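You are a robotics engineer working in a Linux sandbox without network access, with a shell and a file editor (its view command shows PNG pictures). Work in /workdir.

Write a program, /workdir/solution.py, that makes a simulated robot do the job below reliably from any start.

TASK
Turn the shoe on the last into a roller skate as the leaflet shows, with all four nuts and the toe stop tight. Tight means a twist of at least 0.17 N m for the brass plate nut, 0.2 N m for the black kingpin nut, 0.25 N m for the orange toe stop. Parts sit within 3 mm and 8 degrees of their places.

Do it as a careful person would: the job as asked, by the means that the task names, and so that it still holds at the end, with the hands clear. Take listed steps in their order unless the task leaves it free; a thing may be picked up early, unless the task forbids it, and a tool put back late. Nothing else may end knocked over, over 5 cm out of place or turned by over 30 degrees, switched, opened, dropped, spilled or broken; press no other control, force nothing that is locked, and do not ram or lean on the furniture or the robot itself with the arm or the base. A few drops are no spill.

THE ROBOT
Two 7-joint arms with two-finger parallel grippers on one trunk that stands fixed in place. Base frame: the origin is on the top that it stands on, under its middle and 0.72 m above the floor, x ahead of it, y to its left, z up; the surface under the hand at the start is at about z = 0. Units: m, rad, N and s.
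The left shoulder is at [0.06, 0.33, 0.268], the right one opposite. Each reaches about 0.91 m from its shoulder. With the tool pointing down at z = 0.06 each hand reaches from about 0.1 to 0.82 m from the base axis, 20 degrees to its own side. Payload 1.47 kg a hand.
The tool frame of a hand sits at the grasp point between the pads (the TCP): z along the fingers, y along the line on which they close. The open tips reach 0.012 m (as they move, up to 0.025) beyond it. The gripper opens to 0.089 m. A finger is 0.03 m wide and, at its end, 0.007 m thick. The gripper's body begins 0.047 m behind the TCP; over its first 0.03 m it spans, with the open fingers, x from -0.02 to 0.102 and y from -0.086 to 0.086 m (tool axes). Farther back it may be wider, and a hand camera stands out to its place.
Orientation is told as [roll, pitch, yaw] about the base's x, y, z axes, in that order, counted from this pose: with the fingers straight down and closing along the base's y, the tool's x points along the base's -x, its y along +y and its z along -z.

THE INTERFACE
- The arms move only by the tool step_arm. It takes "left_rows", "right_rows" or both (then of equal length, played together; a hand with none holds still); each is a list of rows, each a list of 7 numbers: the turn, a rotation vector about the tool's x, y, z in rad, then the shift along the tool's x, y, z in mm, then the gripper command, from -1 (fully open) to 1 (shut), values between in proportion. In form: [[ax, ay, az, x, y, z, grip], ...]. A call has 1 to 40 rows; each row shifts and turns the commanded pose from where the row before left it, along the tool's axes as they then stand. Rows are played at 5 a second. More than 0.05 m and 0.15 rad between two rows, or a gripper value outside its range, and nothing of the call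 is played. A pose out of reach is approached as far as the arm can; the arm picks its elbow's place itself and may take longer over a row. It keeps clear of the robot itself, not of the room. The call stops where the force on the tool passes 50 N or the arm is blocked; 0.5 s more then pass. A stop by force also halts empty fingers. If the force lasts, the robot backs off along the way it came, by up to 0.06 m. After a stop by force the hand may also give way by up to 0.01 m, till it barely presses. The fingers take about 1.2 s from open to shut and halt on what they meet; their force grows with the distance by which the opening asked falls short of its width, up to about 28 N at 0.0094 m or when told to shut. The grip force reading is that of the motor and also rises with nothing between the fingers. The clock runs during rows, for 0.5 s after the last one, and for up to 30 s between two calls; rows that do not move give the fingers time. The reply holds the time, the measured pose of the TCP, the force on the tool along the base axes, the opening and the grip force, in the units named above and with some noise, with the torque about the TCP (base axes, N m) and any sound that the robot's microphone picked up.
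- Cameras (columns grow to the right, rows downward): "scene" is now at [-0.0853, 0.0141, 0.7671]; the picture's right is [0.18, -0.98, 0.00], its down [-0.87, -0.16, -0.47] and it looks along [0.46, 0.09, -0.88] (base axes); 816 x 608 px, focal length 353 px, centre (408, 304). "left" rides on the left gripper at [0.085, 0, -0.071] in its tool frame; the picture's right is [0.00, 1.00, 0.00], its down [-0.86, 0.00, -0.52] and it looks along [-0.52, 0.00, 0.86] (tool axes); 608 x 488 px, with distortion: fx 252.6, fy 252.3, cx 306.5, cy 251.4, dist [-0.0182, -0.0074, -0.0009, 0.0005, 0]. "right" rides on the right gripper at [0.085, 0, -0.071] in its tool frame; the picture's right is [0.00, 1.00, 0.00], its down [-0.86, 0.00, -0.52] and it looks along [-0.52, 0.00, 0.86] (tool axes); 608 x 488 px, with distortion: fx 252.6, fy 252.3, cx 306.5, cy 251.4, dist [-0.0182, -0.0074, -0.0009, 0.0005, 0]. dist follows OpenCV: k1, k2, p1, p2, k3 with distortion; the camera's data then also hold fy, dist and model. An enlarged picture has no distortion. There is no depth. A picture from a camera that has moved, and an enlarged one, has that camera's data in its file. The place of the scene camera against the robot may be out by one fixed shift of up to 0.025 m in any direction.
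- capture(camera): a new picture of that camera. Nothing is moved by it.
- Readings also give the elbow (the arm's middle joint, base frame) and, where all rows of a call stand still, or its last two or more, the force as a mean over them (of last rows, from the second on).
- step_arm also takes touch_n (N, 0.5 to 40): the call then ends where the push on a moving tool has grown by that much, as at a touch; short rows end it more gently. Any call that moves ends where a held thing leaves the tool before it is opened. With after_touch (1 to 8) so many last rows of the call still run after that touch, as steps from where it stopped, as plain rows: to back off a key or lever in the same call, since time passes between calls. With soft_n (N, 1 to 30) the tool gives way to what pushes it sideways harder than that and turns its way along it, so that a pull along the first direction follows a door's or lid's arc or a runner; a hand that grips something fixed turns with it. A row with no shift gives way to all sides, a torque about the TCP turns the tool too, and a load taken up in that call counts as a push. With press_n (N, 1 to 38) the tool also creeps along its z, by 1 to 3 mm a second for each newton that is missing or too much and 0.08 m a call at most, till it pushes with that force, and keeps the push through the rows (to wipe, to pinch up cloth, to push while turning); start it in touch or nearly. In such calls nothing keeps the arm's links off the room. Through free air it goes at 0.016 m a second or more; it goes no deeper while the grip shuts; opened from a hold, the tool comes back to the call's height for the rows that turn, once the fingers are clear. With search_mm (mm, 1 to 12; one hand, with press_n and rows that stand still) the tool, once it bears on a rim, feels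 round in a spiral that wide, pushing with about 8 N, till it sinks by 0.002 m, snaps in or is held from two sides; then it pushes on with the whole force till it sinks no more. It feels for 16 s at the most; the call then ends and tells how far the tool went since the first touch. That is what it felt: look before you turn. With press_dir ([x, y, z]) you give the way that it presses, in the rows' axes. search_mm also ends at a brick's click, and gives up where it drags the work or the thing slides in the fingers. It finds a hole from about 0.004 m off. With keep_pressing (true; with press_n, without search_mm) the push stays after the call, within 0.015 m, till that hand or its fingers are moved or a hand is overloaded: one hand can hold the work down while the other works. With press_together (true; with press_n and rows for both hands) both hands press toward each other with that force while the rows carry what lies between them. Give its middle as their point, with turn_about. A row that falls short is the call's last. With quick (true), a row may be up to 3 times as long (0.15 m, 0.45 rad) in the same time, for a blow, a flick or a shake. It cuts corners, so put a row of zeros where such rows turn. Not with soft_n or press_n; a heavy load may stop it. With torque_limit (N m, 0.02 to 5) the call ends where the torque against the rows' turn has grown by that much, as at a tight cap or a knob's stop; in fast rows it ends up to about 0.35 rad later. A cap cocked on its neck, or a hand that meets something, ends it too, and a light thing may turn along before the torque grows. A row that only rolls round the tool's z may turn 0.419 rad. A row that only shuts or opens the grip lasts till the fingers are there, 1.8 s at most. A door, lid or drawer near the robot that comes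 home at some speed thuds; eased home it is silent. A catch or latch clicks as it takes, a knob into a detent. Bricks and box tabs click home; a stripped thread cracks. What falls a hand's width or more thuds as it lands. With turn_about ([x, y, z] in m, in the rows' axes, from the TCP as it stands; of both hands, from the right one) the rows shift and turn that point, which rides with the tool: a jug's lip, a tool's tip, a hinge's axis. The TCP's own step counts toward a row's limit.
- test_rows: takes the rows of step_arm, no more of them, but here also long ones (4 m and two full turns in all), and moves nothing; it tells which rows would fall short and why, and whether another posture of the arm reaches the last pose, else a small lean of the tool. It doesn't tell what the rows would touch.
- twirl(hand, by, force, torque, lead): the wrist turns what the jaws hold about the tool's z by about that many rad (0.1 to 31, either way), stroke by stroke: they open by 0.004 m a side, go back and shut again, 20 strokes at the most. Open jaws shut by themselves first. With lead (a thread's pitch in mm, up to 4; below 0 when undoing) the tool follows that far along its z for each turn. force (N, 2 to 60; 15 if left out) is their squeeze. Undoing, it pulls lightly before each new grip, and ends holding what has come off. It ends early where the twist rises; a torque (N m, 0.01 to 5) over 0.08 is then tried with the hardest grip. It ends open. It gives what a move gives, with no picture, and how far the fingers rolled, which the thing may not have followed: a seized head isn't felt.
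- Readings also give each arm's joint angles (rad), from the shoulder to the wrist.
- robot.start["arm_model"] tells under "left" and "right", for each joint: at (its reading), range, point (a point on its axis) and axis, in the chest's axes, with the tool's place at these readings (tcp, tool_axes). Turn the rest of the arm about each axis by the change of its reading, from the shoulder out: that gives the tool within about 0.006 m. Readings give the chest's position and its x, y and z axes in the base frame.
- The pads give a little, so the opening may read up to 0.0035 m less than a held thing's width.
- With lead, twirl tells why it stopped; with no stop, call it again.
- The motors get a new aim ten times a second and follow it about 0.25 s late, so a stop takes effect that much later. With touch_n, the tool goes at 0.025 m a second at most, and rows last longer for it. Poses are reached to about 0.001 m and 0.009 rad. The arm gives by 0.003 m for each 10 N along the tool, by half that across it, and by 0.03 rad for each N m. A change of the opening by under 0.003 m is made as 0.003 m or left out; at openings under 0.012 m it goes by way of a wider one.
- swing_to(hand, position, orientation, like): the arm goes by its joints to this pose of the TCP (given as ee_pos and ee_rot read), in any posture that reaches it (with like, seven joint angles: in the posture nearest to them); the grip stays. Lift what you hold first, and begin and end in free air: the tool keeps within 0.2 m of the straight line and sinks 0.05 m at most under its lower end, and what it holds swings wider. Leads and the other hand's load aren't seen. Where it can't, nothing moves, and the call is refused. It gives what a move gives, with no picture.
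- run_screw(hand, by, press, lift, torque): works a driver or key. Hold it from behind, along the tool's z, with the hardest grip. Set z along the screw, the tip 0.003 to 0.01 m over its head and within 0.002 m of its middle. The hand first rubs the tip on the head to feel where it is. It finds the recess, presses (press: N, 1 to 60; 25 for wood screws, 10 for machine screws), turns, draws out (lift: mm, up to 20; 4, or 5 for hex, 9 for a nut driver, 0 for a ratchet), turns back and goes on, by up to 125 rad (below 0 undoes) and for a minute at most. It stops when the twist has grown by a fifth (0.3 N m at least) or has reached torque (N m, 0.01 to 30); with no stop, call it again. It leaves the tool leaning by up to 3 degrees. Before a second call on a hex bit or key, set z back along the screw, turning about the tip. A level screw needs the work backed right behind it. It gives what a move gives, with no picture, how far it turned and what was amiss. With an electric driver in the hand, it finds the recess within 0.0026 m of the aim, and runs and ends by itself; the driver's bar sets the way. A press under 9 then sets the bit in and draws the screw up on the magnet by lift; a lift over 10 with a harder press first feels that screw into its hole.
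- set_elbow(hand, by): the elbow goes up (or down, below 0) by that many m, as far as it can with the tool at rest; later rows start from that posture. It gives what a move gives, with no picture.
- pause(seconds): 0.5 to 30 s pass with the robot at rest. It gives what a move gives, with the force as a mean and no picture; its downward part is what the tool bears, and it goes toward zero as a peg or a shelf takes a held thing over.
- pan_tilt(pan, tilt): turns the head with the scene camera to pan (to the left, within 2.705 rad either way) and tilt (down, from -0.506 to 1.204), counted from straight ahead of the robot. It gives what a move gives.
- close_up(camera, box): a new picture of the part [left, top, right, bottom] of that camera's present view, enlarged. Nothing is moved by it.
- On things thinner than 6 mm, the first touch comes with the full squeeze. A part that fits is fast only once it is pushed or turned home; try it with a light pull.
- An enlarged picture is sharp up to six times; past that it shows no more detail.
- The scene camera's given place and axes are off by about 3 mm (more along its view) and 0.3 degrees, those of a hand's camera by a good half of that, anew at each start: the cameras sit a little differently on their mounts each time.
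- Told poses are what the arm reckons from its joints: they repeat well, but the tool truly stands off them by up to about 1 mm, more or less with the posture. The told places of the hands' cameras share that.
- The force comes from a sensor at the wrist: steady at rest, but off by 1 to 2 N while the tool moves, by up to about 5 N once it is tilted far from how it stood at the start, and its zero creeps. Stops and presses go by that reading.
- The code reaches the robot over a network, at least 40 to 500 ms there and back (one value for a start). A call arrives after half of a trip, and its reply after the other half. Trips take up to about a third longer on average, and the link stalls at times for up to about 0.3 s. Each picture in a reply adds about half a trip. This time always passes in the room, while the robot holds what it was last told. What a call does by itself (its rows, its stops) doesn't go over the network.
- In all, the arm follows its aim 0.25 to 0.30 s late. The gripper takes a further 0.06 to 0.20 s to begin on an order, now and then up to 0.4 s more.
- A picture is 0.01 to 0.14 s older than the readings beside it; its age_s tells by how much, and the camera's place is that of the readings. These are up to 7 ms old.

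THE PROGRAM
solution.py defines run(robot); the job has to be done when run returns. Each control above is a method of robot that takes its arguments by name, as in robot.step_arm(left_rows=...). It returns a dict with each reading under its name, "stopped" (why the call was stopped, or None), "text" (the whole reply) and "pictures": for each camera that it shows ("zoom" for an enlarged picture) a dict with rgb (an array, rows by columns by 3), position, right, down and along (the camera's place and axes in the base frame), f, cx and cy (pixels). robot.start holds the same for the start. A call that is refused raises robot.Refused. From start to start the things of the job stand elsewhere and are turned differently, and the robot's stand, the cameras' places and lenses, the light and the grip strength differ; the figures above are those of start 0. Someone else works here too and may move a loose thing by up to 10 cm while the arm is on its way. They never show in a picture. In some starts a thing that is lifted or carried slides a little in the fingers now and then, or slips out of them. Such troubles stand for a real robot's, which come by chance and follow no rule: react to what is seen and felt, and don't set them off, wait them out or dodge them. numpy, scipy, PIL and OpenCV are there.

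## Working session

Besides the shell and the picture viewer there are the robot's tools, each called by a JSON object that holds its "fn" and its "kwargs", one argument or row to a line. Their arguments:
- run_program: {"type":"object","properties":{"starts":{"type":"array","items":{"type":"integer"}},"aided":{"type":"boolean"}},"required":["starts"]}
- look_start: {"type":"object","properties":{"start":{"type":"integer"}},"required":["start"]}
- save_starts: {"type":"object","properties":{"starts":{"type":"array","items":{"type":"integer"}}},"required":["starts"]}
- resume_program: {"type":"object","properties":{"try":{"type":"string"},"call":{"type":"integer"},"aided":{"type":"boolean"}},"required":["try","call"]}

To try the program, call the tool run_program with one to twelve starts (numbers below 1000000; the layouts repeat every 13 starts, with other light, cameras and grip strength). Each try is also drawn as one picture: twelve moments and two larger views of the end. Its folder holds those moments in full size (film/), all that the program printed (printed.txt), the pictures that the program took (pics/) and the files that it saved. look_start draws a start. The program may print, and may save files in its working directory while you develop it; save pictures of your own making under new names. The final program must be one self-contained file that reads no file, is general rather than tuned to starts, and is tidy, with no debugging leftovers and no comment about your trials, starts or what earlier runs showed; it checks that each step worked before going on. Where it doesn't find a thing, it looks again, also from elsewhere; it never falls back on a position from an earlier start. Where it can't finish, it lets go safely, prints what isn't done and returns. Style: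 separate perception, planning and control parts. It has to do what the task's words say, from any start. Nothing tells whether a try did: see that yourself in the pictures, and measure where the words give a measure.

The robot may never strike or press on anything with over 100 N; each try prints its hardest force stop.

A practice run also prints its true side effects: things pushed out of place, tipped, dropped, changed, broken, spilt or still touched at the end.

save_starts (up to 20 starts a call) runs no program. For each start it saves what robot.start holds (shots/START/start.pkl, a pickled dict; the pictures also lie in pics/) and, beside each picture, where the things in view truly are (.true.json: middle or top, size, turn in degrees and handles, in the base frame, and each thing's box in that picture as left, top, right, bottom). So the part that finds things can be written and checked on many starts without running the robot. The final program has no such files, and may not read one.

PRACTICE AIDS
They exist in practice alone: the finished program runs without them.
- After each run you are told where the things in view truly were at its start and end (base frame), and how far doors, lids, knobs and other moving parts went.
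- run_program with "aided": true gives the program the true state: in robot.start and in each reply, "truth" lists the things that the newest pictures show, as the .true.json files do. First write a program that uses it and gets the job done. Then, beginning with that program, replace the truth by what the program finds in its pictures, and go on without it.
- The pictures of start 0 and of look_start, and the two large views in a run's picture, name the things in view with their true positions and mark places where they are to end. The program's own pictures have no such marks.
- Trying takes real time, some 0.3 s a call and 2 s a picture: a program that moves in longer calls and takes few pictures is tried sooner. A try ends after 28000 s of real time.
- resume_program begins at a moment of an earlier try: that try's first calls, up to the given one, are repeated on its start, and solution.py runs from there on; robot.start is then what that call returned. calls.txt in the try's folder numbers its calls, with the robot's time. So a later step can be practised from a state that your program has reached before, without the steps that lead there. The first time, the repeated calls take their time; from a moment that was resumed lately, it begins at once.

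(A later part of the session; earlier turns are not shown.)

```bash
cd /workdir; cat src/c1_fitting.py src/c2_finding.py
```

```text
# =================================================================================================
# Perception: pictures, and fitting shapes to their edges
# =================================================================================================

def sample(image, pixels):
    """The image's values at an array (rows, columns, 2) of places between its pixels."""
    return cv2.remap(image, pixels.astype(np.float32), None, cv2.INTER_LINEAR, borderMode=cv2.BORDER_REPLICATE)


def edge_tensor(rgb, blur):
    """Per pixel, two numbers whose product with (cos 2a, sin 2a) is the squared contrast across a."""
    smooth = cv2.GaussianBlur(rgb, (0, 0), blur)
    dx, dy = (cv2.Sobel(smooth, cv2.CV_32F, *order, scale=(1 + blur) / 8) for order in ((1, 0), (0, 1)))
    return np.dstack([(dx * dx - dy * dy).sum(2), 2 * (dx * dy).sum(2)])


def doubled(tangents):
    """(cos 2a, sin 2a) for the directions a across some tangents in a plane."""
    x, y = unit(tangents).T
    return np.stack([y * y - x * x, -2 * x * y], -1)


def certainty(squared_contrast):
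    """From 0 for no edge to 1 for a clear one."""
    contrast = np.sqrt(np.maximum(squared_contrast, 0))
    return contrast ** 1.5 / (contrast ** 1.5 + 30)


class Picture:
    """A picture with its camera; screens are the (shape, pose) pairs known to block the view."""

    def __init__(self, data, camera_error=np.zeros(3), tint=1.0, screens=()):
        self.rgb, self.tint = np.float32(np.asarray(data["rgb"]) * tint), tint
        self.eye = 1000 * np.array(data["position"]) + camera_error
        self.axes = np.array([data["right"], data["down"], data["along"]])
        self.focal = np.array([data["f"], data.get("fy") or data["f"]])
        self.centre = np.array([data["cx"], data["cy"]])
        self.size = np.array(self.rgb.shape[1::-1])
        self.distortion = np.zeros(5) if data.get("dist") is None else np.array(data["dist"])
        self.screens = list(screens)

    @cached_property
    def tensor(self):
        return edge_tensor(self.rgb, np.clip(self.focal[0] / 800, 0.7, 1.5))

    def project(self, points):
        x, y, z = np.moveaxis((points - self.eye) @ self.axes.T, -1, 0)
        x, y = (np.clip(value / np.maximum(z, 1e-3), -1.8, 1.8) for value in (x, y))
        k1, k2, p1, p2, k3 = self.distortion
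        r = x * x + y * y
        gain = 1 + r * (k1 + r * (k2 + r * k3))
        bent = x * gain + 2 * p1 * x * y + p2 * (r + 2 * x * x), y * gain + 2 * p2 * x * y + p1 * (r + 2 * y * y)
        return self.centre - 0.5 + self.focal * np.stack(bent, -1)

    def frames(self, points, margin=2.0):
        pixels = self.project(points)
        return ((pixels > margin) & (pixels < self.size - 1 - margin)).all(-1)

    def shows(self, points):
        return self.frames(points) & ~screened(points, self.eye, self.screens)

    def colours(self, points):
        return sample(self.rgb, self.project(points)[None])[0]

    def onto_level(self, points, height):
        """Where the lines of sight through some points meet a level plane."""
        offsets = points - self.eye
        return self.eye + offsets * (height - self.eye[2]) / offsets[..., 2:]

    def edges_of(self, shape, pose):
        """Points and tangents of the edges that the picture shows of a shape at a pose."""
        back = inverse(pose)
        points, tangents = shape.edges(carry(back, self.eye), [(other, back @ at) for other, at in self.screens])
        squareness = length(np.cross(tangents, unit(points - carry(back, self.eye))))
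        shown = self.frames(carry(pose, points)) & (np.diff(np.cumsum(squareness) // 1, prepend=0) > 0)
        return points[shown], tangents[shown]

    def edge_offsets(self, points, tangents, spread):
        """For each edge point: the direction across it, how far off the picture's edge lies that
        way, and how sure that is."""
        across = unit(np.cross(tangents, points - self.eye))
        pixels = self.project(points)
        steps = np.linspace(-3, 3, 31) * spread
        stride = self.project(points + across) - pixels
        tensor = sample(self.tensor, pixels[:, None] + steps[:, None] * stride[:, None])
        contrast = np.einsum("ijk,ik->ij", tensor, doubled(self.project(points + tangents) - pixels))
        before, middle, after = contrast[:, :-2], contrast[:, 1:-1], contrast[:, 2:]
        peaks = (middle > before) & (middle >= after)
        offsets = steps[1:-1] + 0.1 * spread * (after - before) / np.where(peaks, 2 * middle - before - after, np.inf)
        weights = peaks * certainty(middle) * np.exp(-0.5 * (offsets / spread) ** 2)
        return across, (weights * offsets).sum(1) / (weights.sum(1) + 1e-9), weights.max(1)


@dataclass
class Fit:
    pose: np.ndarray
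    quality: float          # the share of the expected edges that were seen


def fit_shape(shape, start, pictures, doubt=(10, 10, 10, 20, 20, 20), spread=1.5, prior=None):
    """Moves a shape until its edges lie on those of the pictures.

    doubt tells how far the prior pose may be out, along (mm) and about (degrees) its own axes;
    spread tells how far the start's edges may be off (mm).
    """
    prior = start if prior is None else prior
    firmness = np.diag(1 / np.r_[doubt[:3], np.radians(doubt[3:])] ** 2)
    grain = [max(0.3, 0.7 * length(place_of(start) - picture.eye) / picture.focal[0]) for picture in pictures]
    pose, sureness = start, []
    for stage, share in enumerate(np.geomspace(1, 0.15, 12)):
        if stage % 4 == 0:
            edges = [picture.edges_of(shape, pose) for picture in pictures]
        away = inverse(prior) @ pose
        matrix, pull, sureness = firmness.copy(), -firmness @ np.r_[away[:3, 3], rotation_vector(away)], []
        for picture, (points, tangents), finest in zip(pictures, edges, grain):
            if len(points):
                width = max(share * spread, finest)
                points = carry(pose, points)
                across, offsets, sure = picture.edge_offsets(points, tangents @ pose[:3, :3].T, width)
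                rows = np.hstack([across @ prior[:3, :3], np.cross(points - pose[:3, 3], across) @ prior[:3, :3]])
                weights = 0.25 * sure / width ** 2
                matrix += rows.T @ (rows * weights[:, None])
                pull += rows.T @ (weights * offsets)
                sureness.extend(sure)
        step = np.linalg.solve(matrix, pull)
        pose = prior @ moved_to(spin(step[3:]) @ away, away[:3, 3] + step[:3])
    return Fit(pose, sum(sureness) / max(len(sureness), 20))


class TopView:
    """A picture redrawn as if all that it shows lay in one level plane."""

    def __init__(self, picture, middle, reach, pixel):
        self.pixel, count = pixel, int(reach / pixel)
        ticks = pixel * np.arange(-count, count + 1)
        self.points = middle + np.stack(np.meshgrid(ticks, ticks, [0.0]), -1)[:, :, 0]
        coarseness = pixel * picture.focal[0] / length(middle - picture.eye)
        source = cv2.GaussianBlur(picture.rgb, (0, 0), max(0.3, 0.4 * coarseness))
        self.rgb = sample(source, picture.project(self.points))
        self.shown = picture.frames(self.points)

    def cells(self, points):
        """The (column, row) under each point."""
        return np.rint((points - self.points[0, 0])[..., :2] / self.pixel).astype(int)


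def search_shape(shape, poses, picture, reach, pixel):
    """Slides each of some poses sideways to where the picture's edges suit it; the best first."""
    middle = np.mean([place_of(pose) for pose in poses], axis=0)
    outlines = []
    for pose in poses:
        points, tangents = shape.edges(carry(inverse(pose), picture.eye))
        near, far = (picture.onto_level(carry(pose, p), middle[2]) for p in (points, points + tangents))
        outlines.append((near, np.argmax(doubled((far - near)[:, :2]) @ EDGE_WAYS.T, 1)))
    extent = max(np.abs(near - middle).max() for near, _ in outlines)
    view = TopView(picture, middle, reach + extent + 3 * pixel, pixel)
    tensor = edge_tensor(view.rgb, 0.7) * view.shown[..., None]
    layers = [cv2.GaussianBlur(cv2.dilate(certainty(tensor @ way), np.ones((2, 2))), (0, 0), 0.8) for way in EDGE_WAYS]
    count, fits = int(reach / pixel), []
    for pose, (near, ways) in zip(poses, outlines):
        total = sum(layers[way][row - count:row + count + 1, column - count:column + count + 1]
                    for (column, row), way in zip(view.cells(near), ways))
        row, column = np.unravel_index(total.argmax(), total.shape)
        fits.append(Fit(shift(pixel * (column - count), pixel * (row - count)) @ pose, total.max() / len(near)))
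    return sorted(fits, key=lambda fit: -fit.quality)


EDGE_WAYS = np.array([(np.cos(a), np.sin(a)) for a in np.arange(8) * np.pi / 4], np.float32)


# =================================================================================================
# Perception: finding the shoe and the loose parts
# =================================================================================================

@dataclass(eq=False)
class Thing:
    part: Part
    pose: np.ndarray
    quality: float = 1.0                                # how well it was seen
    failed: list = field(default_factory=list)          # the tool poses that did not get it

    @property
    def place(self):
        return place_of(self.pose)

    @property
    def points(self):
        return carry(self.pose, self.part.shape.skin)

    @property
    def rough(self):
        """Its place, and its heading if it has one."""
        return shift(*self.place) @ aligning(Y, Y if self.part in ROUND else self.pose[:3, 1] * (1, 1, 0))

    @property
    def width(self):
        """How far apart it keeps the jaws, if it is a load in the tool's frame."""
        return WHEEL_WIDTH if self.part is TRUCK and abs(self.pose[1, 1]) > 0.7 else self.part.width

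    def overlaps(self, other):
        return any(length((a.points - b.place)[:, :2]).min() < 5 for a, b in ((self, other), (other, self)))

    def correct(self, seen):
        """Takes over a new sighting; which end of a ring is its top is known better from before."""
        top = self.pose[:3, 2]
        remembered = self.part in RINGS and abs(seen.pose[:3, 2] @ top) > 0.6
        self.pose, self.quality = facing(seen.pose, top) if remembered else seen.pose, seen.quality


def find_sole(picture, middle, reach):
    """The best match for the rim of the sole, however it is turned."""
    poses = [shift(*middle[:2], SOLE_TOP) @ turn(Z, yaw) for yaw in range(0, 360, 6)]
    fits = [fit_shape(SOLE, fit.pose, [picture], (30, 30, 0.1, 0.1, 0.1, 10), 4)
            for fit in search_shape(SOLE, poses, picture, reach, 3.0)[:6]]
    return max(fits, key=lambda fit: fit.quality)


def find_studs(picture, shoe):
    """The shoe's pose by its two studs, near an expected one."""
    poses = [shoe @ turn(Z, yaw) @ shift(z=z) for yaw in (-2, 0, 2) for z in (-3.5, 0, 3.5)]
    start = search_shape(STUDS, poses, picture, 12, 0.4)[0].pose
    return fit_shape(STUDS, start, [picture], (10, 10, 10, 0.02, 0.02, 5), 0.8, prior=shoe)


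def calibrate(sightings):
    """From (tool, shoe as seen) pairs: the shoe's pose, the camera's error in the tool's frame,
    and how far the sightings disagree."""
    matrix = np.vstack([np.c_[X, Y, -tool[:3, :3]] for tool, _ in sightings])
    seen = np.concatenate([place_of(shoe) - SOLE_TOP * Z for _, shoe in sightings])
    answer = np.linalg.lstsq(matrix, seen, rcond=None)[0]
    along = sum(shoe[:3, 0] for _, shoe in sightings) * (1, 1, 0)
    return shift(*answer[:2], SOLE_TOP) @ aligning(X, along), answer[2:], np.abs(matrix @ answer - seen).max()


def board_tint(picture, ground):
    """The gains that give the board its own colour in a picture, or None if too little shows."""
    points = BOARD.skin(20)
    points = carry(ground.shoe, points[points[:, 2] == FLOOR])
    points = points[picture.shows(points)]
    return BOARD_COLOUR / np.median(picture.colours(points), 0) if len(points) > 40 else None


def has_colour(part, rgb):
    hue, saturation, value = np.moveaxis(cv2.cvtColor(np.float32(rgb).reshape(-1, 1, 3), cv2.COLOR_RGB2HSV), -1, 0)
    tests = [(low <= measure) & (measure <= high)
             for measure, (low, high) in zip(((hue + 40) % 360 - 40, saturation, value), part.colour)]
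    return np.all(tests, axis=0).reshape(np.shape(rgb)[:-1])


def peaks_of(scores, least, apart):
    """The (row, column) of each summit of a map, the highest first."""
    summits = (scores >= least) & (scores == cv2.dilate(scores, np.ones((apart, apart))))
    cells = []
    for cell in sorted(zip(*np.nonzero(summits)), key=lambda cell: -scores[cell]):
        if all(length(np.subtract(cell, other)) > apart / 2 for other in cells):
            cells.append(cell)
    return cells


def in_range(picture, points):
    """Which points a picture shows well enough to tell whether a small part lies there."""
    offsets = points - picture.eye
    return picture.frames(points, 14) & (length(offsets[..., :2]) < -0.9 * offsets[..., 2])


def ground_view(picture, ground):
    """The board and the table around it, as if seen from above."""
    view = TopView(picture, carry(ground.shoe, (np.mean(BOARD_X), np.mean(BOARD_Y), FLOOR + 9)), 540, 2.0)
    view.shown &= ground.over(BOARD, view.points, 120)
    return view


def sole_view(picture, ground):
    view = TopView(picture, carry(ground.shoe, 9 * Z), 190, 2.0)
    view.shown &= ground.over(DECKS[0], view.points, 5)
    return view


def find_spots(view, least):
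    """Places in a top view where something the size of a ring differs from all around it."""
    levels = np.log(cv2.GaussianBlur(view.rgb, (0, 0), 0.7) + 25)
    look = levels - 0.55 * levels.mean(2, keepdims=True)
    differences = []
    for angle in range(0, 360, 20):
        inner, near, far = (np.roll(look, np.rint(turn(Z, angle)[:2, 0] * radius / view.pixel).astype(int), (0, 1))
                            for radius in (7.5, 14.5, 19))
        differences.append(np.maximum(length(inner - near), length(inner - far)))
    scores = cv2.GaussianBlur(np.sort(differences, axis=0)[1:5].mean(0), (0, 0), 0.8) * view.shown
    return [shift(*view.points[cell]) for cell in peaks_of(scores, least, 11)]


def find_patches(part, view):
    """Rough poses of a large part, by where a top view has its colour in its outline."""
    mask = (has_colour(part, view.rgb) & view.shown).astype(np.float32)
    outline = Shape(*part.shape.solids[:2])
    count = int(1.15 * np.abs(outline.skin).max() / view.pixel) + 6
    cells = view.pixel * np.stack(np.meshgrid(*[np.arange(-count, count + 1)] * 2, [1.0]), -1)[:, :, 0]
    yaws, scores = [0] if part is TOE_STOP else range(0, 180, 10), []
    for yaw in yaws:
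        inside = outline.holds(carry(turn(Z, -yaw), cells)).astype(np.float32)
        around = cv2.dilate(inside, np.ones((11, 11))) - cv2.dilate(inside, np.ones((5, 5)))
        scores.append(cv2.filter2D(mask, -1, inside / inside.sum() - around / around.sum()))
    return [shift(*view.points[cell]) @ turn(Z, yaws[np.argmax([layer[cell] for layer in scores])])
            for cell in peaks_of(np.max(scores, axis=0), 0.45, 21)]


def ways_to_lie(part):
    """Groups of turns in which a part may lie, as (turns, whether they lie dead flat, how many of
    them are worth fitting, how far they are trusted)."""
    def turns(tilts, yaws, slants=(0,)):
        return [turn(Z, yaw) @ turn(X, slant) @ turn(Y, tilt) for tilt in tilts for yaw in yaws for slant in slants]

    if part is PLATE:
        level = [shift(PLATE_MIDDLE) @ way @ shift(-PLATE_MIDDLE) for way in turns([0], (0, -4, 4, 180, 176, 184))]
        return [(level, True, 2, 1.0), (level, False, 3, 0.9)]
    if part is TRUCK:
        return [(turns((TRUCK_DROOP, 5, 42), (0, -7, 7, 180, 173, 187), (0, -7, 7)), False, 4, 0.9),
                *((turns((droop, droop - 22), (-3, 3, 177, 183)), False, 2, 0.85) for droop in range(-20, -220, -45))]
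    upright, leaning = turns([0], [0]), turns([36], range(0, 360, 30))
    if part is TOE_STOP:
        return [(upright, True, 1, 1.0), (turns([180], [0]), True, 1, 1.0), (upright + leaning, False, 2, 0.9),
                (turns([144], range(0, 360, 30)), False, 1, 0.9), (turns([85], range(0, 360, 15)), False, 3, 0.9)]
    return [(upright, True, 1, 1.0), (upright + leaning + turns([90], range(0, 180, 20)), False, 3, 0.9)]


def rested(part, pose, picture, ground):
    """A pose slid along the line of sight until the part lies on the ground."""
    for _ in range(2):
        pose = moved_to(pose, picture.onto_level(place_of(pose), pose[2, 3] - ground.gap(part.shape, pose)))
    return pose


def colour_share(part, pose, picture):
    """The share of a part's visible surface that has the part's colour, or is all glare."""
    points = part.shape.skin[::1 + len(part.shape.skin) // 400]
    points = carry(pose, points[part.shape.in_sight(points, carry(inverse(pose), picture.eye))])
    colours = picture.colours(points)
    suits = np.maximum(has_colour(part, colours), ((colours / picture.tint).max(1) > 245) * (part is BRASS) * 0.5)
    return np.sum(suits * picture.shows(points)) / max(picture.shows(points).sum(), 1)


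def credence(part, fit, pictures):
    """How far a fit is to be believed, by its edges and its colour."""
    if part not in ROUND:
        return fit.quality
    colours = np.mean([min(1, 0.1 + 1.4 * colour_share(part, fit.pose, picture)) for picture in pictures])
    return fit.quality * colours * (1.25 if part in (BRASS, BLACK) else 1)      # knurled rims blur


def distinctness(shape, pose, picture):
    """From 0 to 1: how far a shape shows whole, with edges every way, and stands out all round."""
    points, tangents = picture.edges_of(shape, pose)
    if len(points) < 5:
        return 0.0
    points, tangents = carry(pose, points), tangents @ pose[:3, :3].T
    sure = picture.edge_offsets(points, tangents, 0.35)[2] + 1e-6
    ways = unit(picture.project(points + tangents) - picture.project(points))
    evenness = eigvalsh((ways * sure[:, None]).T @ ways, ways.T @ ways + 1e-6 * np.eye(2))[0] / sure.mean()
    wholeness = picture.shows(carry(pose, shape.edges(carry(inverse(pose), picture.eye))[0])).mean()

    hull = cv2.convexHull(np.float32(picture.project(carry(pose, shape.skin))))[:, 0]
    round_trip = np.cumsum(length(hull - np.roll(hull, 1, 0)))
    stations = np.linspace(0, round_trip[-1], 36, endpoint=False)
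    rim = np.stack([np.interp(stations, round_trip, values, period=round_trip[-1]) for values in hull.T], -1)
    outward = unit(rim - rim.mean(0)) * picture.focal[0] / length(place_of(pose) - picture.eye)
    inner, outer = np.log(sample(picture.rgb, np.stack([rim - 1.3 * outward, rim + 2 * outward])) + 25)
    contrast = np.mean(np.minimum(length(inner - outer) / 0.25, 1) ** 2)
    return evenness * wholeness * (0.15 + 0.85 * contrast)


def bedded(part, pose, pictures, ground):
    """A fitted pose, corrected by what is known of things that lie on the ground.

    A ring looks alike from both ends.  Its top is taken to face up or, if it lies on its side,
    away from the board that it has toppled off.
    """
    if part in RINGS:
        pose = facing(pose, Z + 0.5 * ground.outward(place_of(pose)))
    if part in ROUND and abs(pose[2, 2]) > np.cos(np.radians(6)):
        pose = shift(*place_of(pose)) @ turn(Y, 0 if pose[2, 2] > 0 else 180)
    gap = ground.gap(part.shape, pose)
    if len(pictures) == 1 and abs(gap) < 7:
        return rested(part, pose, pictures[0], ground)
    return shift(z=-gap) @ pose if -5 < gap < 2.5 else pose


def locate(part, rough, pictures, ground, reach=12.0):
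    """The part as it lies near a rough pose, by one picture or more."""
    last, pixel = pictures[-1], 0.6 if part in RINGS else 1.2
    things = []
    for turns, flat, count, trust in ways_to_lie(part):
        poses = [rested(part, rough @ way, last, ground) for way in turns]
        doubt = (4, 4, 0.5, 0.2, 0.2, 3) if flat else (4, 4, 4, 15, 15, 15)
        for start in search_shape(part.shape, poses, last, reach, pixel)[:count]:
            fit = fit_shape(part.shape, rested(part, start.pose, last, ground), pictures, doubt, 2.5 * pixel)
            quality = trust * credence(part, fit, pictures)
            if part in RINGS:
                quality *= max(distinctness(part.shape, fit.pose, picture) for picture in pictures)
                quality *= np.interp(abs(ground.gap(part.shape, fit.pose)), (3, 7), (1.2, 0.9))
            things.append(Thing(part, bedded(part, fit.pose, pictures, ground), quality))
    return max(things, key=lambda thing: thing.quality)


def identify(parts, rough, pictures, ground):
    """Which of some parts lies at a rough pose, and how; None if none of them does."""
    around = carry(rough, [turn(Z, angle)[:3, 0] * radius for angle in range(0, 360, 15) for radius in (5, 7, 9)])
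    colours = pictures[-1].colours(around)
    things = [locate(part, rough, pictures, ground, 13 if part in RINGS else 15) for part in parts
              if part in LARGE or has_colour(part, colours).mean() > (0.03 if part is BRASS else 0.15)]
    return max((thing for thing in things if thing.quality > 0.36), key=lambda thing: thing.quality, default=None)


def find_in_hand(load, tool, picture):
    """A load as it really sits between the jaws, in the tool's frame."""
    part, expected = load.part, tool @ load.pose
    closing = np.abs(load.pose[1, :3])

    def fit(start, way, angle):
        doubt = np.r_[0.3 + way * (1 - closing), 0.5 + angle * closing + 5 * Y * (part is TRUCK)]
        return fit_shape(part.shape, start, [picture], doubt, 1.2 if part in RINGS else 2.0, prior=expected)

    angles = np.arange(-4, 5) * min(10, 400 / part.size)
    slid = search_shape(part.shape, [expected @ turn(closing, angle) for angle in angles], picture, 10,
                        0.5 if part in RINGS else 1.0)
    firm = fit(expected, 0.6, 2)
    loose = max((fit(start.pose, 4, 20) for start in slid[:3]), key=lambda fit: fit.quality)
    best = loose if loose.quality > max(firm.quality + 0.08, 0.4) else firm
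    pose = inverse(tool) @ best.pose
    return Thing(part, moved_to(pose, place_of(pose) * (1, 0, 1)), best.quality)


def find_on_pin(seat, place, picture):
    """The part as it sits on the pin of its seat, at whatever height."""
    things = []
    for height in np.arange(0, seat.entry + 1, 3):
        fit = fit_shape(seat.part.shape, shift(z=height) @ place, [picture], (0.6, 0.6, 2, 2, 2, 2), 1.2)
        things.append(Thing(seat.part, fit.pose, credence(seat.part, fit, [picture]) * (1.15 if height == 0 else 1)))
    return max(things, key=lambda thing: thing.quality)


class Scene:
    """What is known of the shoe, of what is fitted to it and of the loose parts."""

    def __init__(self, shoe, shoulders):
        self.shoe = shoe
        self.plate = np.eye(4)              # in the shoe's frame
        self.fitted, self.loose = [], []
        self.misses = []                    # the things that could not be taken, once for each try
        self.trunk = Shape(tube(110, 0, 700), *(tube(diameter, 0, height, shift(*at[:2])) for at in shoulders
                                                for diameter, height in ((126, 330), (160, 26))), step=7)

    @property
    def ground(self):
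        return Ground(self.shoe)

    @property
    def skate(self):
        return self.shoe @ self.plate

    @property
    def open_seats(self):
        return [seat for seat in LEAFLET if seat not in self.fitted]

    def place_for(self, seat):
        return self.skate @ seat.pose

    def wanted(self, part):
        return part.count - sum(seat.part is part for seat in self.fitted)

    def lying(self, part):
        return [thing for thing in self.loose if thing.part is part]

    def setbacks(self, thing):
        return sum(miss.part is thing.part and length(miss.place - thing.place) < 15 for miss in self.misses)

    def missing(self, part):
        return sum(self.setbacks(thing) < 2 for thing in self.lying(part)) < self.wanted(part)

    def add(self, thing):
        """Notes a thing.  Of two that would lie in one another, the larger or better seen one stays."""
        def rank(thing):
            return thing.part.size * (thing.part in LARGE), thing.quality

        rivals = [other for other in self.loose if thing.overlaps(other)]
        if all(rank(thing) > rank(rival) for rival in rivals):
            self.loose = [other for other in self.loose if other not in rivals] + [thing]

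    def solids(self, things):
        """(shape, pose) pairs of all that stands fast and of some loose things."""
        return [(self.trunk, np.eye(4)), (STANDS, self.shoe), (SHOE, self.skate), (STUDS, self.skate),
                *((seat.part.shape, self.place_for(seat)) for seat in self.fitted),
                *((thing.part.shape, thing.pose) for thing in things)]
```

```bash
cd /workdir; cat src/d_motion.py src/e_grasping.py
```

```text
# =================================================================================================
# Planning: the arm's postures, the free room, and ways through it
# =================================================================================================

WRIST = (0, 0, -247)        # in the tool's frame
CRAMPED = 240.0             # with the wrist nearer to the shoulder, the elbow may have to lean
SWIVEL = 0.95               # rad; how far it leans
TRAVEL_HEIGHT = 320.0


class Kinematics:
    """Where a seven-joint arm's tool is for given joint angles, and the other way round."""

    def __init__(self, model, chest):
        self.zero = np.array(model["at"])
        self.low, self.high = np.array(model["range"]).T
        self.points = carry(chest, 1000 * np.array(model["point"]))
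        self.axes = unit(model["axis"]) @ chest[:3, :3].T
        tool = shift(*(1000 * np.array(model["tcp"])))
        tool[:3, :3] = Rotation.from_matrix(np.array(model["tool_axes"]).T).as_matrix()
        self.tool = chest @ tool
        self.shoulder = self.points[0]
        self.sense = np.sign(self.axes[0, 2])
        self.refused = []                       # postures that the robot would not go to, once for each try

    def forward(self, joints):
        """The tool's pose, and a point on each joint's axis and its direction."""
        rotation, offset = np.eye(3), np.zeros(3)
        points, axes = np.empty((2, 7, 3))
        for i, change in enumerate(joints - self.zero):
            points[i], axes[i] = rotation @ self.points[i] + offset, rotation @ self.axes[i]
            rotation = rotation @ cv2.Rodrigues(change * self.axes[i])[0]
            offset = points[i] - rotation @ self.points[i]
        pose = shift(*offset)
        pose[:3, :3] = rotation
        return pose @ self.tool, points, axes

    def solve(self, goal, joints, keep_swivel=False):
        """The joint angles near the given ones that bring the tool to a pose, or None."""
        joints, least = np.array(joints, float), np.inf
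        for count in range(25):
            pose, points, axes = self.forward(joints)
            error = np.r_[(goal - pose)[:3, 3] / 300, rotation_vector(goal @ inverse(pose))]
            if length(error) < 3e-4:
                return joints
            if count > 5 and length(error) > 0.9 * least:
                break
            least = length(error)
            jacobian = np.vstack([np.cross(axes, pose[:3, 3] - points).T / 300, axes.T])
            jacobian[:, 2] *= not keep_swivel
            change = jacobian.T @ np.linalg.solve(jacobian @ jacobian.T + 1e-3 * np.eye(6), error)
            joints += change / max(1, np.abs(change).max() / 0.5)
            joints[:6] = np.clip(joints, self.low, self.high)[:6]
        return None

    def slack(self, joints):
        """How far the joints are from the ends of their ranges."""
        return min((joints - self.low).min(), (self.high - joints).min())

    def bearing(self, place):
        return np.arctan2(*(place - self.shoulder)[1::-1])

    def posture(self, goal, swivel=0.0):
        """Elbow-up joint angles for a tool pose that leave every joint some play, or None.

        The robot swings only to poses that it also reaches with the elbow upright.
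        """
        if swivel and self.posture(goal) is None:
            return None
        bearing = self.bearing(carry(goal, WRIST))
        roll = (bearing - np.arctan2(-goal[1, 0], -goal[0, 0])) % (2 * np.pi) - np.pi
        guess = np.array([self.sense * bearing, -0.3, 0, 2.4, 0, 1.0, self.sense * roll])
        joints = self.solve(goal, guess + swivel * np.array([-0.65, 0, 1, 0, 0.9, 0, -0.6]), keep_swivel=True)
        if joints is None or sum(np.abs(joints - other)[:6].max() < 0.08 for other in self.refused) > 1:
            return None
        joints[6] = (joints[6] + np.pi) % (2 * np.pi) - np.pi
        return joints if self.slack(joints) > 0.05 and abs(joints[4]) < 2.0 else None

    def follow(self, joints, goal):
        """The joint angles after a straight move to a pose, or None if a joint runs out."""
        start = self.forward(joints)[0]
        steps = 1 + int(gap_between(start, goal)[0] / 30)
        turning = rotation_vector(inverse(start) @ goal)
        for share in np.arange(1, steps + 1) / steps:
            place = start[:3, 3] + share * (goal - start)[:3, 3]
            after = self.solve(moved_to(start @ spin(share * turning), place), joints)
            if after is None or self.slack(after) < 0.02 or np.abs(after - joints).max() > 0.6:
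                return None
            joints = after
        return joints

    def raised(self, joints, height):
        """A posture above the given one with the tool upright and the wrist rolled alike."""
        place = place_of(self.forward(joints)[0])
        bearing = self.bearing(place)
        radius = np.clip(length((place - self.shoulder)[:2]), 260, 560)
        place = self.shoulder * (1, 1, 0) + (radius * np.cos(bearing), radius * np.sin(bearing), height)
        yaw = bearing - np.pi - self.sense * np.clip(joints[6], -2.9, 2.9)
        return self.posture(shift(*place) @ spin(yaw * Z) @ DOWN)


def hand_boxes(opening, load=None):
    """The boxes, in the tool's frame, around the hand and what it holds."""
    boxes = hand_shape(round(opening), round(opening)).solids
    return boxes if load is None else (*boxes, Box(*zip(load.points.min(0), load.points.max(0))))


class Room:
    """Everything that one arm must keep clear of, as points, and the ground."""

    def __init__(self, arm, ground, solids):
        self.arm, self.ground = arm, ground
        self.points = np.concatenate([carry(pose, shape.skin) for shape, pose in solids])
        self.foreign = self.points[length((self.points - arm.shoulder)[:, :2]) > 90][::3]

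    def height_of(self, points, margin=1.0):
        """How far the lowest of some points is above the board or the table."""
        points = points[points[:, 2] < points[:, 2].min() + BOARD_TOP]
        return (points[:, 2] - self.ground.level(points, margin, ())).min()

    def clearance(self, boxes, tool, sweep=np.zeros(3), enough=30.0):
        """The least distance to the things from boxes on the tool, while it shifts along its axes."""
        low = np.array([box.low for box in boxes]) + np.minimum(sweep, 0)
        high = np.array([box.high for box in boxes]) + np.maximum(sweep, 0)
        points = carry(inverse(tool), self.points)
        points = points[((points > low.min(0) - enough) & (points < high.max(0) + enough)).all(1), None]
        gaps = np.maximum(np.maximum(low - points, points - high), 0)
        return np.sqrt(np.einsum("ijk,ijk->ij", gaps, gaps).min(initial=enough ** 2))

    def arm_clearance(self, joints, boxes):
        """The least distance from the hand and the forearm to anything, the ground included."""
        tool = self.arm.forward(joints)[0]
        corners = np.array([list(itertools.product(*zip(box.low, box.high))) for box in boxes]).reshape(-1, 3)
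        return min(self.clearance(boxes, tool), self.link_clearance(joints), self.height_of(carry(tool, corners), 10))

    def link_clearance(self, joints):
        elbow, wrist = self.arm.forward(joints)[1][[3, 5]]
        return length(self.foreign[:, None] - np.linspace(elbow, wrist, 5)).min() - 60

    def reach(self, *poses, swivel=0.0):
        """The posture at the first of some poses, if the tool can go on straight through the others."""
        postures = [self.arm.posture(poses[0], swivel)]
        for pose in poses[1:]:
            postures.append(None if postures[-1] is None else self.arm.follow(postures[-1], pose))
        if postures[-1] is not None and min(map(self.link_clearance, postures)) > 10:
            return postures[0]
        return None

    def sees(self, eye, target):
        """Whether nothing tall stands between an eye and a target."""
        offsets = self.points[self.points[:, 2] > target[2] + 45] - target
        line = unit(eye - target)
        offsets = offsets[offsets @ line < length(eye - target)]
        return length(np.cross(offsets, line)).min(initial=np.inf) > 16


def routes(room, start, goal, boxes):
    """Lists of postures that lead by joint moves from start to goal, the best first."""
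    def clearance(a, b):
        steps = 2 + int(max(np.abs(b - a)[:6].max() / 0.06, abs(b - a)[6] / 0.2))
        return min(room.arm_clearance(joints, boxes) for joints in np.linspace(a, b, steps))

    wanted = min(18.0, *(0.85 * room.arm_clearance(end, boxes) for end in (start, goal)))
    up, over = room.arm.raised(start, TRAVEL_HEIGHT), room.arm.raised(goal, TRAVEL_HEIGHT)
    unrolled = None if over is None else room.arm.raised(np.r_[start[:6], over[6]], TRAVEL_HEIGHT)
    second_best = []
    for vias in ([], [up], [over], [up, over], [up, unrolled, over]):
        if all(via is not None for via in vias):
            route = [*vias, goal]
            least = min(clearance(a, b) for a, b in zip([start, *vias], route))
            if least >= max(wanted, 4):
                yield route
            elif least >= 4:
                second_best.append((-least, len(second_best), route))
    yield from (route for *_, route in sorted(second_best))


def travel_time(start, goal):
    return max(np.abs(goal - start)[:6].max(), 0.5 * abs(goal - start)[6])


def viewpoints(room, joints, target, height, boxes):
    """Postures from which the hand's camera looks down at a target, the handiest first."""
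    for extra, aside in ((0, 0.25), (0, 0), (60, 0.1), (60, 0.4), (130, 0.1), (130, 0.45)):
        found = []
        for yaw in range(0, 360, 20):
            eye = shift(*target) @ shift(z=height + extra) @ turn(Z, yaw) @ DOWN @ shift(aside * (height + extra))
            tool = eye @ shift(*-CAMERA_PLACE)
            if room.clearance(boxes, tool) >= 22 and room.sees(place_of(eye), target):
                posture = room.reach(tool)
                if posture is not None:
                    found.append(posture)
        yield from sorted(found, key=lambda posture: travel_time(joints, posture))[:3]


def parking(arm):
    """A posture that leaves the table to the other arm."""
    bearing = 55 * np.sign(arm.shoulder[1])
    return arm.posture(shift(*arm.shoulder[:2], TRAVEL_HEIGHT) @ turn(Z, bearing) @ shift(300) @ turn(Z, 180) @ DOWN)


def parked_shape(arm):
    """The room that a parked arm takes."""
    foot, hand = shift(*arm.shoulder[:2]), arm.forward(parking(arm))[0]
    return Shape(tube(170, 0, 205, foot), tube(285, 205, 600, foot), tube(230, -300, 30, hand), step=7)


# =================================================================================================
# Planning: how to take a part, how to bring it to its seat and where to put it down
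# =================================================================================================

STEEPEST = 62.0         # the tool's tilt
HOVER = 75.0            # the gap between a carried part and the sole
RELEASE = 6.0           # how much wider the jaws go to leave a part


@dataclass
class Grasp:
    tool: np.ndarray        # where the jaws shut
    load: Thing             # the part in the tool's frame, once they are shut
    opening: float
    cost: float
    run_up: float                   # how far the hand goes straight in
    ready: np.ndarray = None        # the posture from which it does

    @property
    def before(self):
        return self.tool @ shift(z=-self.run_up)

    @property
    def after(self):
        return shift(z=60) @ self.tool


def squared(thing):
    """The pose of a round part, turned about its axis till its y axis lies level."""
    axis = thing.pose[:3, 2]
    heading = np.arctan2(axis[1], axis[0]) if length(axis[:2]) > 1e-3 else 0.0
    return shift(*thing.place) @ spin(heading * Z) @ turn(Y, angle_between(axis, Z))


def holds(part):
    """The ways to hold a part, as (cost, the tool's pose in the part's frame)."""
    def tool(aside=0.0, short=0.0, width=part.width):
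        return DOWN @ shift(-aside, 0, part.bite - short - finger_reach(width))

    if part is PLATE:
        return [(0.0, shift(14, 0, 3) @ turn(Z, yaw) @ tool()) for yaw in (0, 180)]
    if part is TRUCK:
        by_hanger = [(roll / 4, turn(Y, -roll) @ shift(y=side * 14) @ turn(Z, yaw) @ tool())
                     for roll in (0, 8) for side in (-1, 1) for yaw in (-90, 90)]
        by_wheel = [(2.0, turn(Y, -roll) @ shift(y=side * WHEEL_Y) @ turn(Z, yaw) @ tool(0, 14, WHEEL_WIDTH))
                    for roll in range(-275, 76, 10) for side in (-1, 1) for yaw in (0, 180)]
        return by_hanger + by_wheel
    waist = 8 if part is TOE_STOP else 0
    return [(abs(lean) / 10 + off_centre + off_depth, shift(z=waist) @ turn(Y, lean) @ tool(aside, short))
            for lean in (*range(-165, 166, 15), -8, 8, -20, 20, -37, 37)
            for aside, off_centre in ((3, 0), (-4, 0.6), (10, 1.2), (-10, 1.2))
            for short, off_depth in ((0, 0), (2, 1), (-3, 0))[:3 if abs(lean) > 20 else 2]]


def grasp_poses(thing, hold):
    """The tool poses at which shutting the jaws gives a hold."""
    if thing.part not in ROUND:
        return [thing.pose @ hold]
    pose = squared(thing)
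    return [pose @ turn(Z, yaw) @ hold for yaw in range(0, 360, 15)]


def seatings(room, seat, place, load, joints):
    """The (tool pose, posture above it) pairs that bring a load to rest on its pin, the best first."""
    if tilt_of(inverse(load.pose) @ DOWN) > (24 if load.part in ROUND else 12) or load.width != load.part.width:
        return
    boxes = hand_shape(round(load.width), round(load.width + RELEASE)).solids
    now, ranked = room.arm.forward(joints)[0], []
    for yaw in range(0, 360, 15) if load.part in ROUND else [0]:
        tool = shift(z=seat.landing) @ place @ turn(Z, yaw) @ inverse(load.pose)
        gap = min(room.clearance(boxes, shift(z=z) @ tool, enough=4) for z in (0, 15))
        if gap > 0.8 or load.part not in ROUND:
            ranked.append((gap_between(now, tool)[1] / 200 - gap, yaw, tool))
    for *_, tool in sorted(ranked):
        posture = room.reach(hover_over(tool, load), tool)
        if posture is not None:
            yield tool, posture


def hover_over(tool, load):
    return shift(z=SOLE_TOP + HOVER - carry(tool, load.points)[:, 2].min()) @ tool


def lettings(load):
    """The (cost, turn, height) at which a load can be let go over level ground, so that it comes to
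    lie well; the best first."""
    part = load.part
    if part in ROUND:
        upright = (0, 9) if part is TOE_STOP else (0, 11, 22, 32)
        tilts = {side * tilt for tilt in (*upright, 80, 90, 100, 170, 180) for side in (-1, 1)}
    else:
        tilts = [TRUCK_DROOP, 33, *range(10, -231, -10)] if part is TRUCK else [0]
    hand = hand_shape(round(load.width), round(load.width + 2 * RELEASE))
    found = []
    for tilt in tilts:
        lying = turn(Y, tilt)
        tool = lying @ inverse(load.pose)
        if tilt_of(tool @ DOWN) <= STEEPEST:
            bottom, tips = carry(lying, part.shape.skin)[:, 2].min(), carry(tool, hand.skin)[:, 2].min() - 0.7
            if tips > bottom - 2.5:
                wrong = abs(tilt - TRUCK_DROOP * (part is TRUCK))
                cost = wrong / 10 + max(bottom - tips, 0) + tilt_of(tool @ DOWN) / 25
                found.append((cost, lying, -min(bottom, tips)))
    return sorted(found, key=lambda letting: letting[0])


def put_downs(room, load, near):
    """The (tool pose, posture above it) pairs that lay a load on a free spot of the board."""
    part, ground = load.part, room.ground
    spots = carry(ground.shoe, [(x, y, FLOOR) for x in spaced(*BOARD_X, 30) for y in spaced(*BOARD_Y, 30)])
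    spots = spots[ground.over(BOARD, spots, -min(part.size, 50) - 22)]
    spots = [spot for spot in spots if length((room.points - spot)[:, :2]).min() > min(part.size, 45) + 22]
    tall = room.points[room.points[:, 2] > 100]
    spots.sort(key=lambda spot: length(spot - near) + 2 * abs(length((spot - room.arm.shoulder)[:2]) - 400)
               - 3 * min(length((tall - spot)[:, :2]).min(), 140))
    boxes = hand_boxes(load.width + 2 * RELEASE, load)
    for _, lying, height in lettings(load):
        for spot in spots[:25]:
            for yaw in range(0, 360, 30):
                tool = shift(*spot) @ shift(z=height) @ turn(Z, yaw) @ lying @ inverse(load.pose)
                if room.clearance(boxes, tool, -50 * Z) > 14:
                    posture = room.reach(shift(z=60) @ tool, tool, tool @ shift(z=-50))
                    if posture is not None:
                        yield tool, posture


def grasps(thing, wanted=None):
    """All ways to take a thing, the plainest first; those turned otherwise than wanted cost more."""
    found, run_up = [], 85 if thing.part in RINGS else 100
    for cost, hold in holds(thing.part):
        load = Thing(thing.part, inverse(hold))
        for tool in grasp_poses(thing, hold):
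            tilt = angle_between(tool[:3, 2], -Z)
            if tilt <= STEEPEST and all(sum(gap_between(tool, failed)) > 10 for failed in thing.failed):
                awkward = tilt / 30 + 3 * abs(tool[2, 1])
                astray = 0 if wanted is None or gap_between(tool, wanted)[1] < 18 else 2.5
                found += [Grasp(tool, load, load.width + play, cost + awkward + astray + tight, run_up)
                          for play, tight in ((12, 0), (7, 1.5))]
    return sorted(found, key=lambda grasp: grasp.cost)


def approach(room, grasp):
    """The posture from which the hand goes straight in to a grasp and lifts the thing, or None."""
    cramped = length(carry(grasp.tool, WRIST) - room.arm.shoulder) < CRAMPED
    while cramped and grasp.run_up < 120 and room.arm.posture(grasp.before) is None:
        grasp.run_up += 20
    poses = grasp.before, grasp.tool, grasp.after
    postures = (room.reach(*poses, swivel=swivel) for swivel in ((0, SWIVEL, -SWIVEL) if cramped else (0,)))
    return next((posture for posture in postures if posture is not None), None)


def best_grasp(room, thing, seat, place, joints, wanted=None):
    """The handiest way for one arm to take a thing for its seat, or None.

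    A grasp from which the thing has to be put down and taken anew costs more.
    """
    @lru_cache(maxsize=None)
    def sequel(load):
        if next(seatings(room, seat, place, load, joints), None):
            return 0.0
        return min([5 + cost for cost, *_ in lettings(load)], default=np.inf)

    best = None
    for grasp in grasps(thing, wanted):
        limit = np.inf if best is None else best.cost
        if grasp.cost >= limit:
            break
        if grasp.cost + sequel(grasp.load) >= limit:
            continue
        hand = hand_shape(round(grasp.load.width), round(grasp.opening))
        gap = room.clearance(hand.solids, grasp.tool, -60 * Z, enough=8)
        height = room.height_of(carry(grasp.tool, hand.skin)) if gap > 2 else 0
        grasp.cost += sequel(grasp.load) + (8 - gap) / 3 + max(2 - height, 0)
        if height > 0.6 and grasp.cost < limit:
            grasp.ready = approach(room, grasp)
            if grasp.ready is not None:
                grasp.cost += 0.3 * travel_time(joints, grasp.ready) + 2 * abs(grasp.ready[2])
                best = grasp if grasp.cost < limit else best
    return best
```

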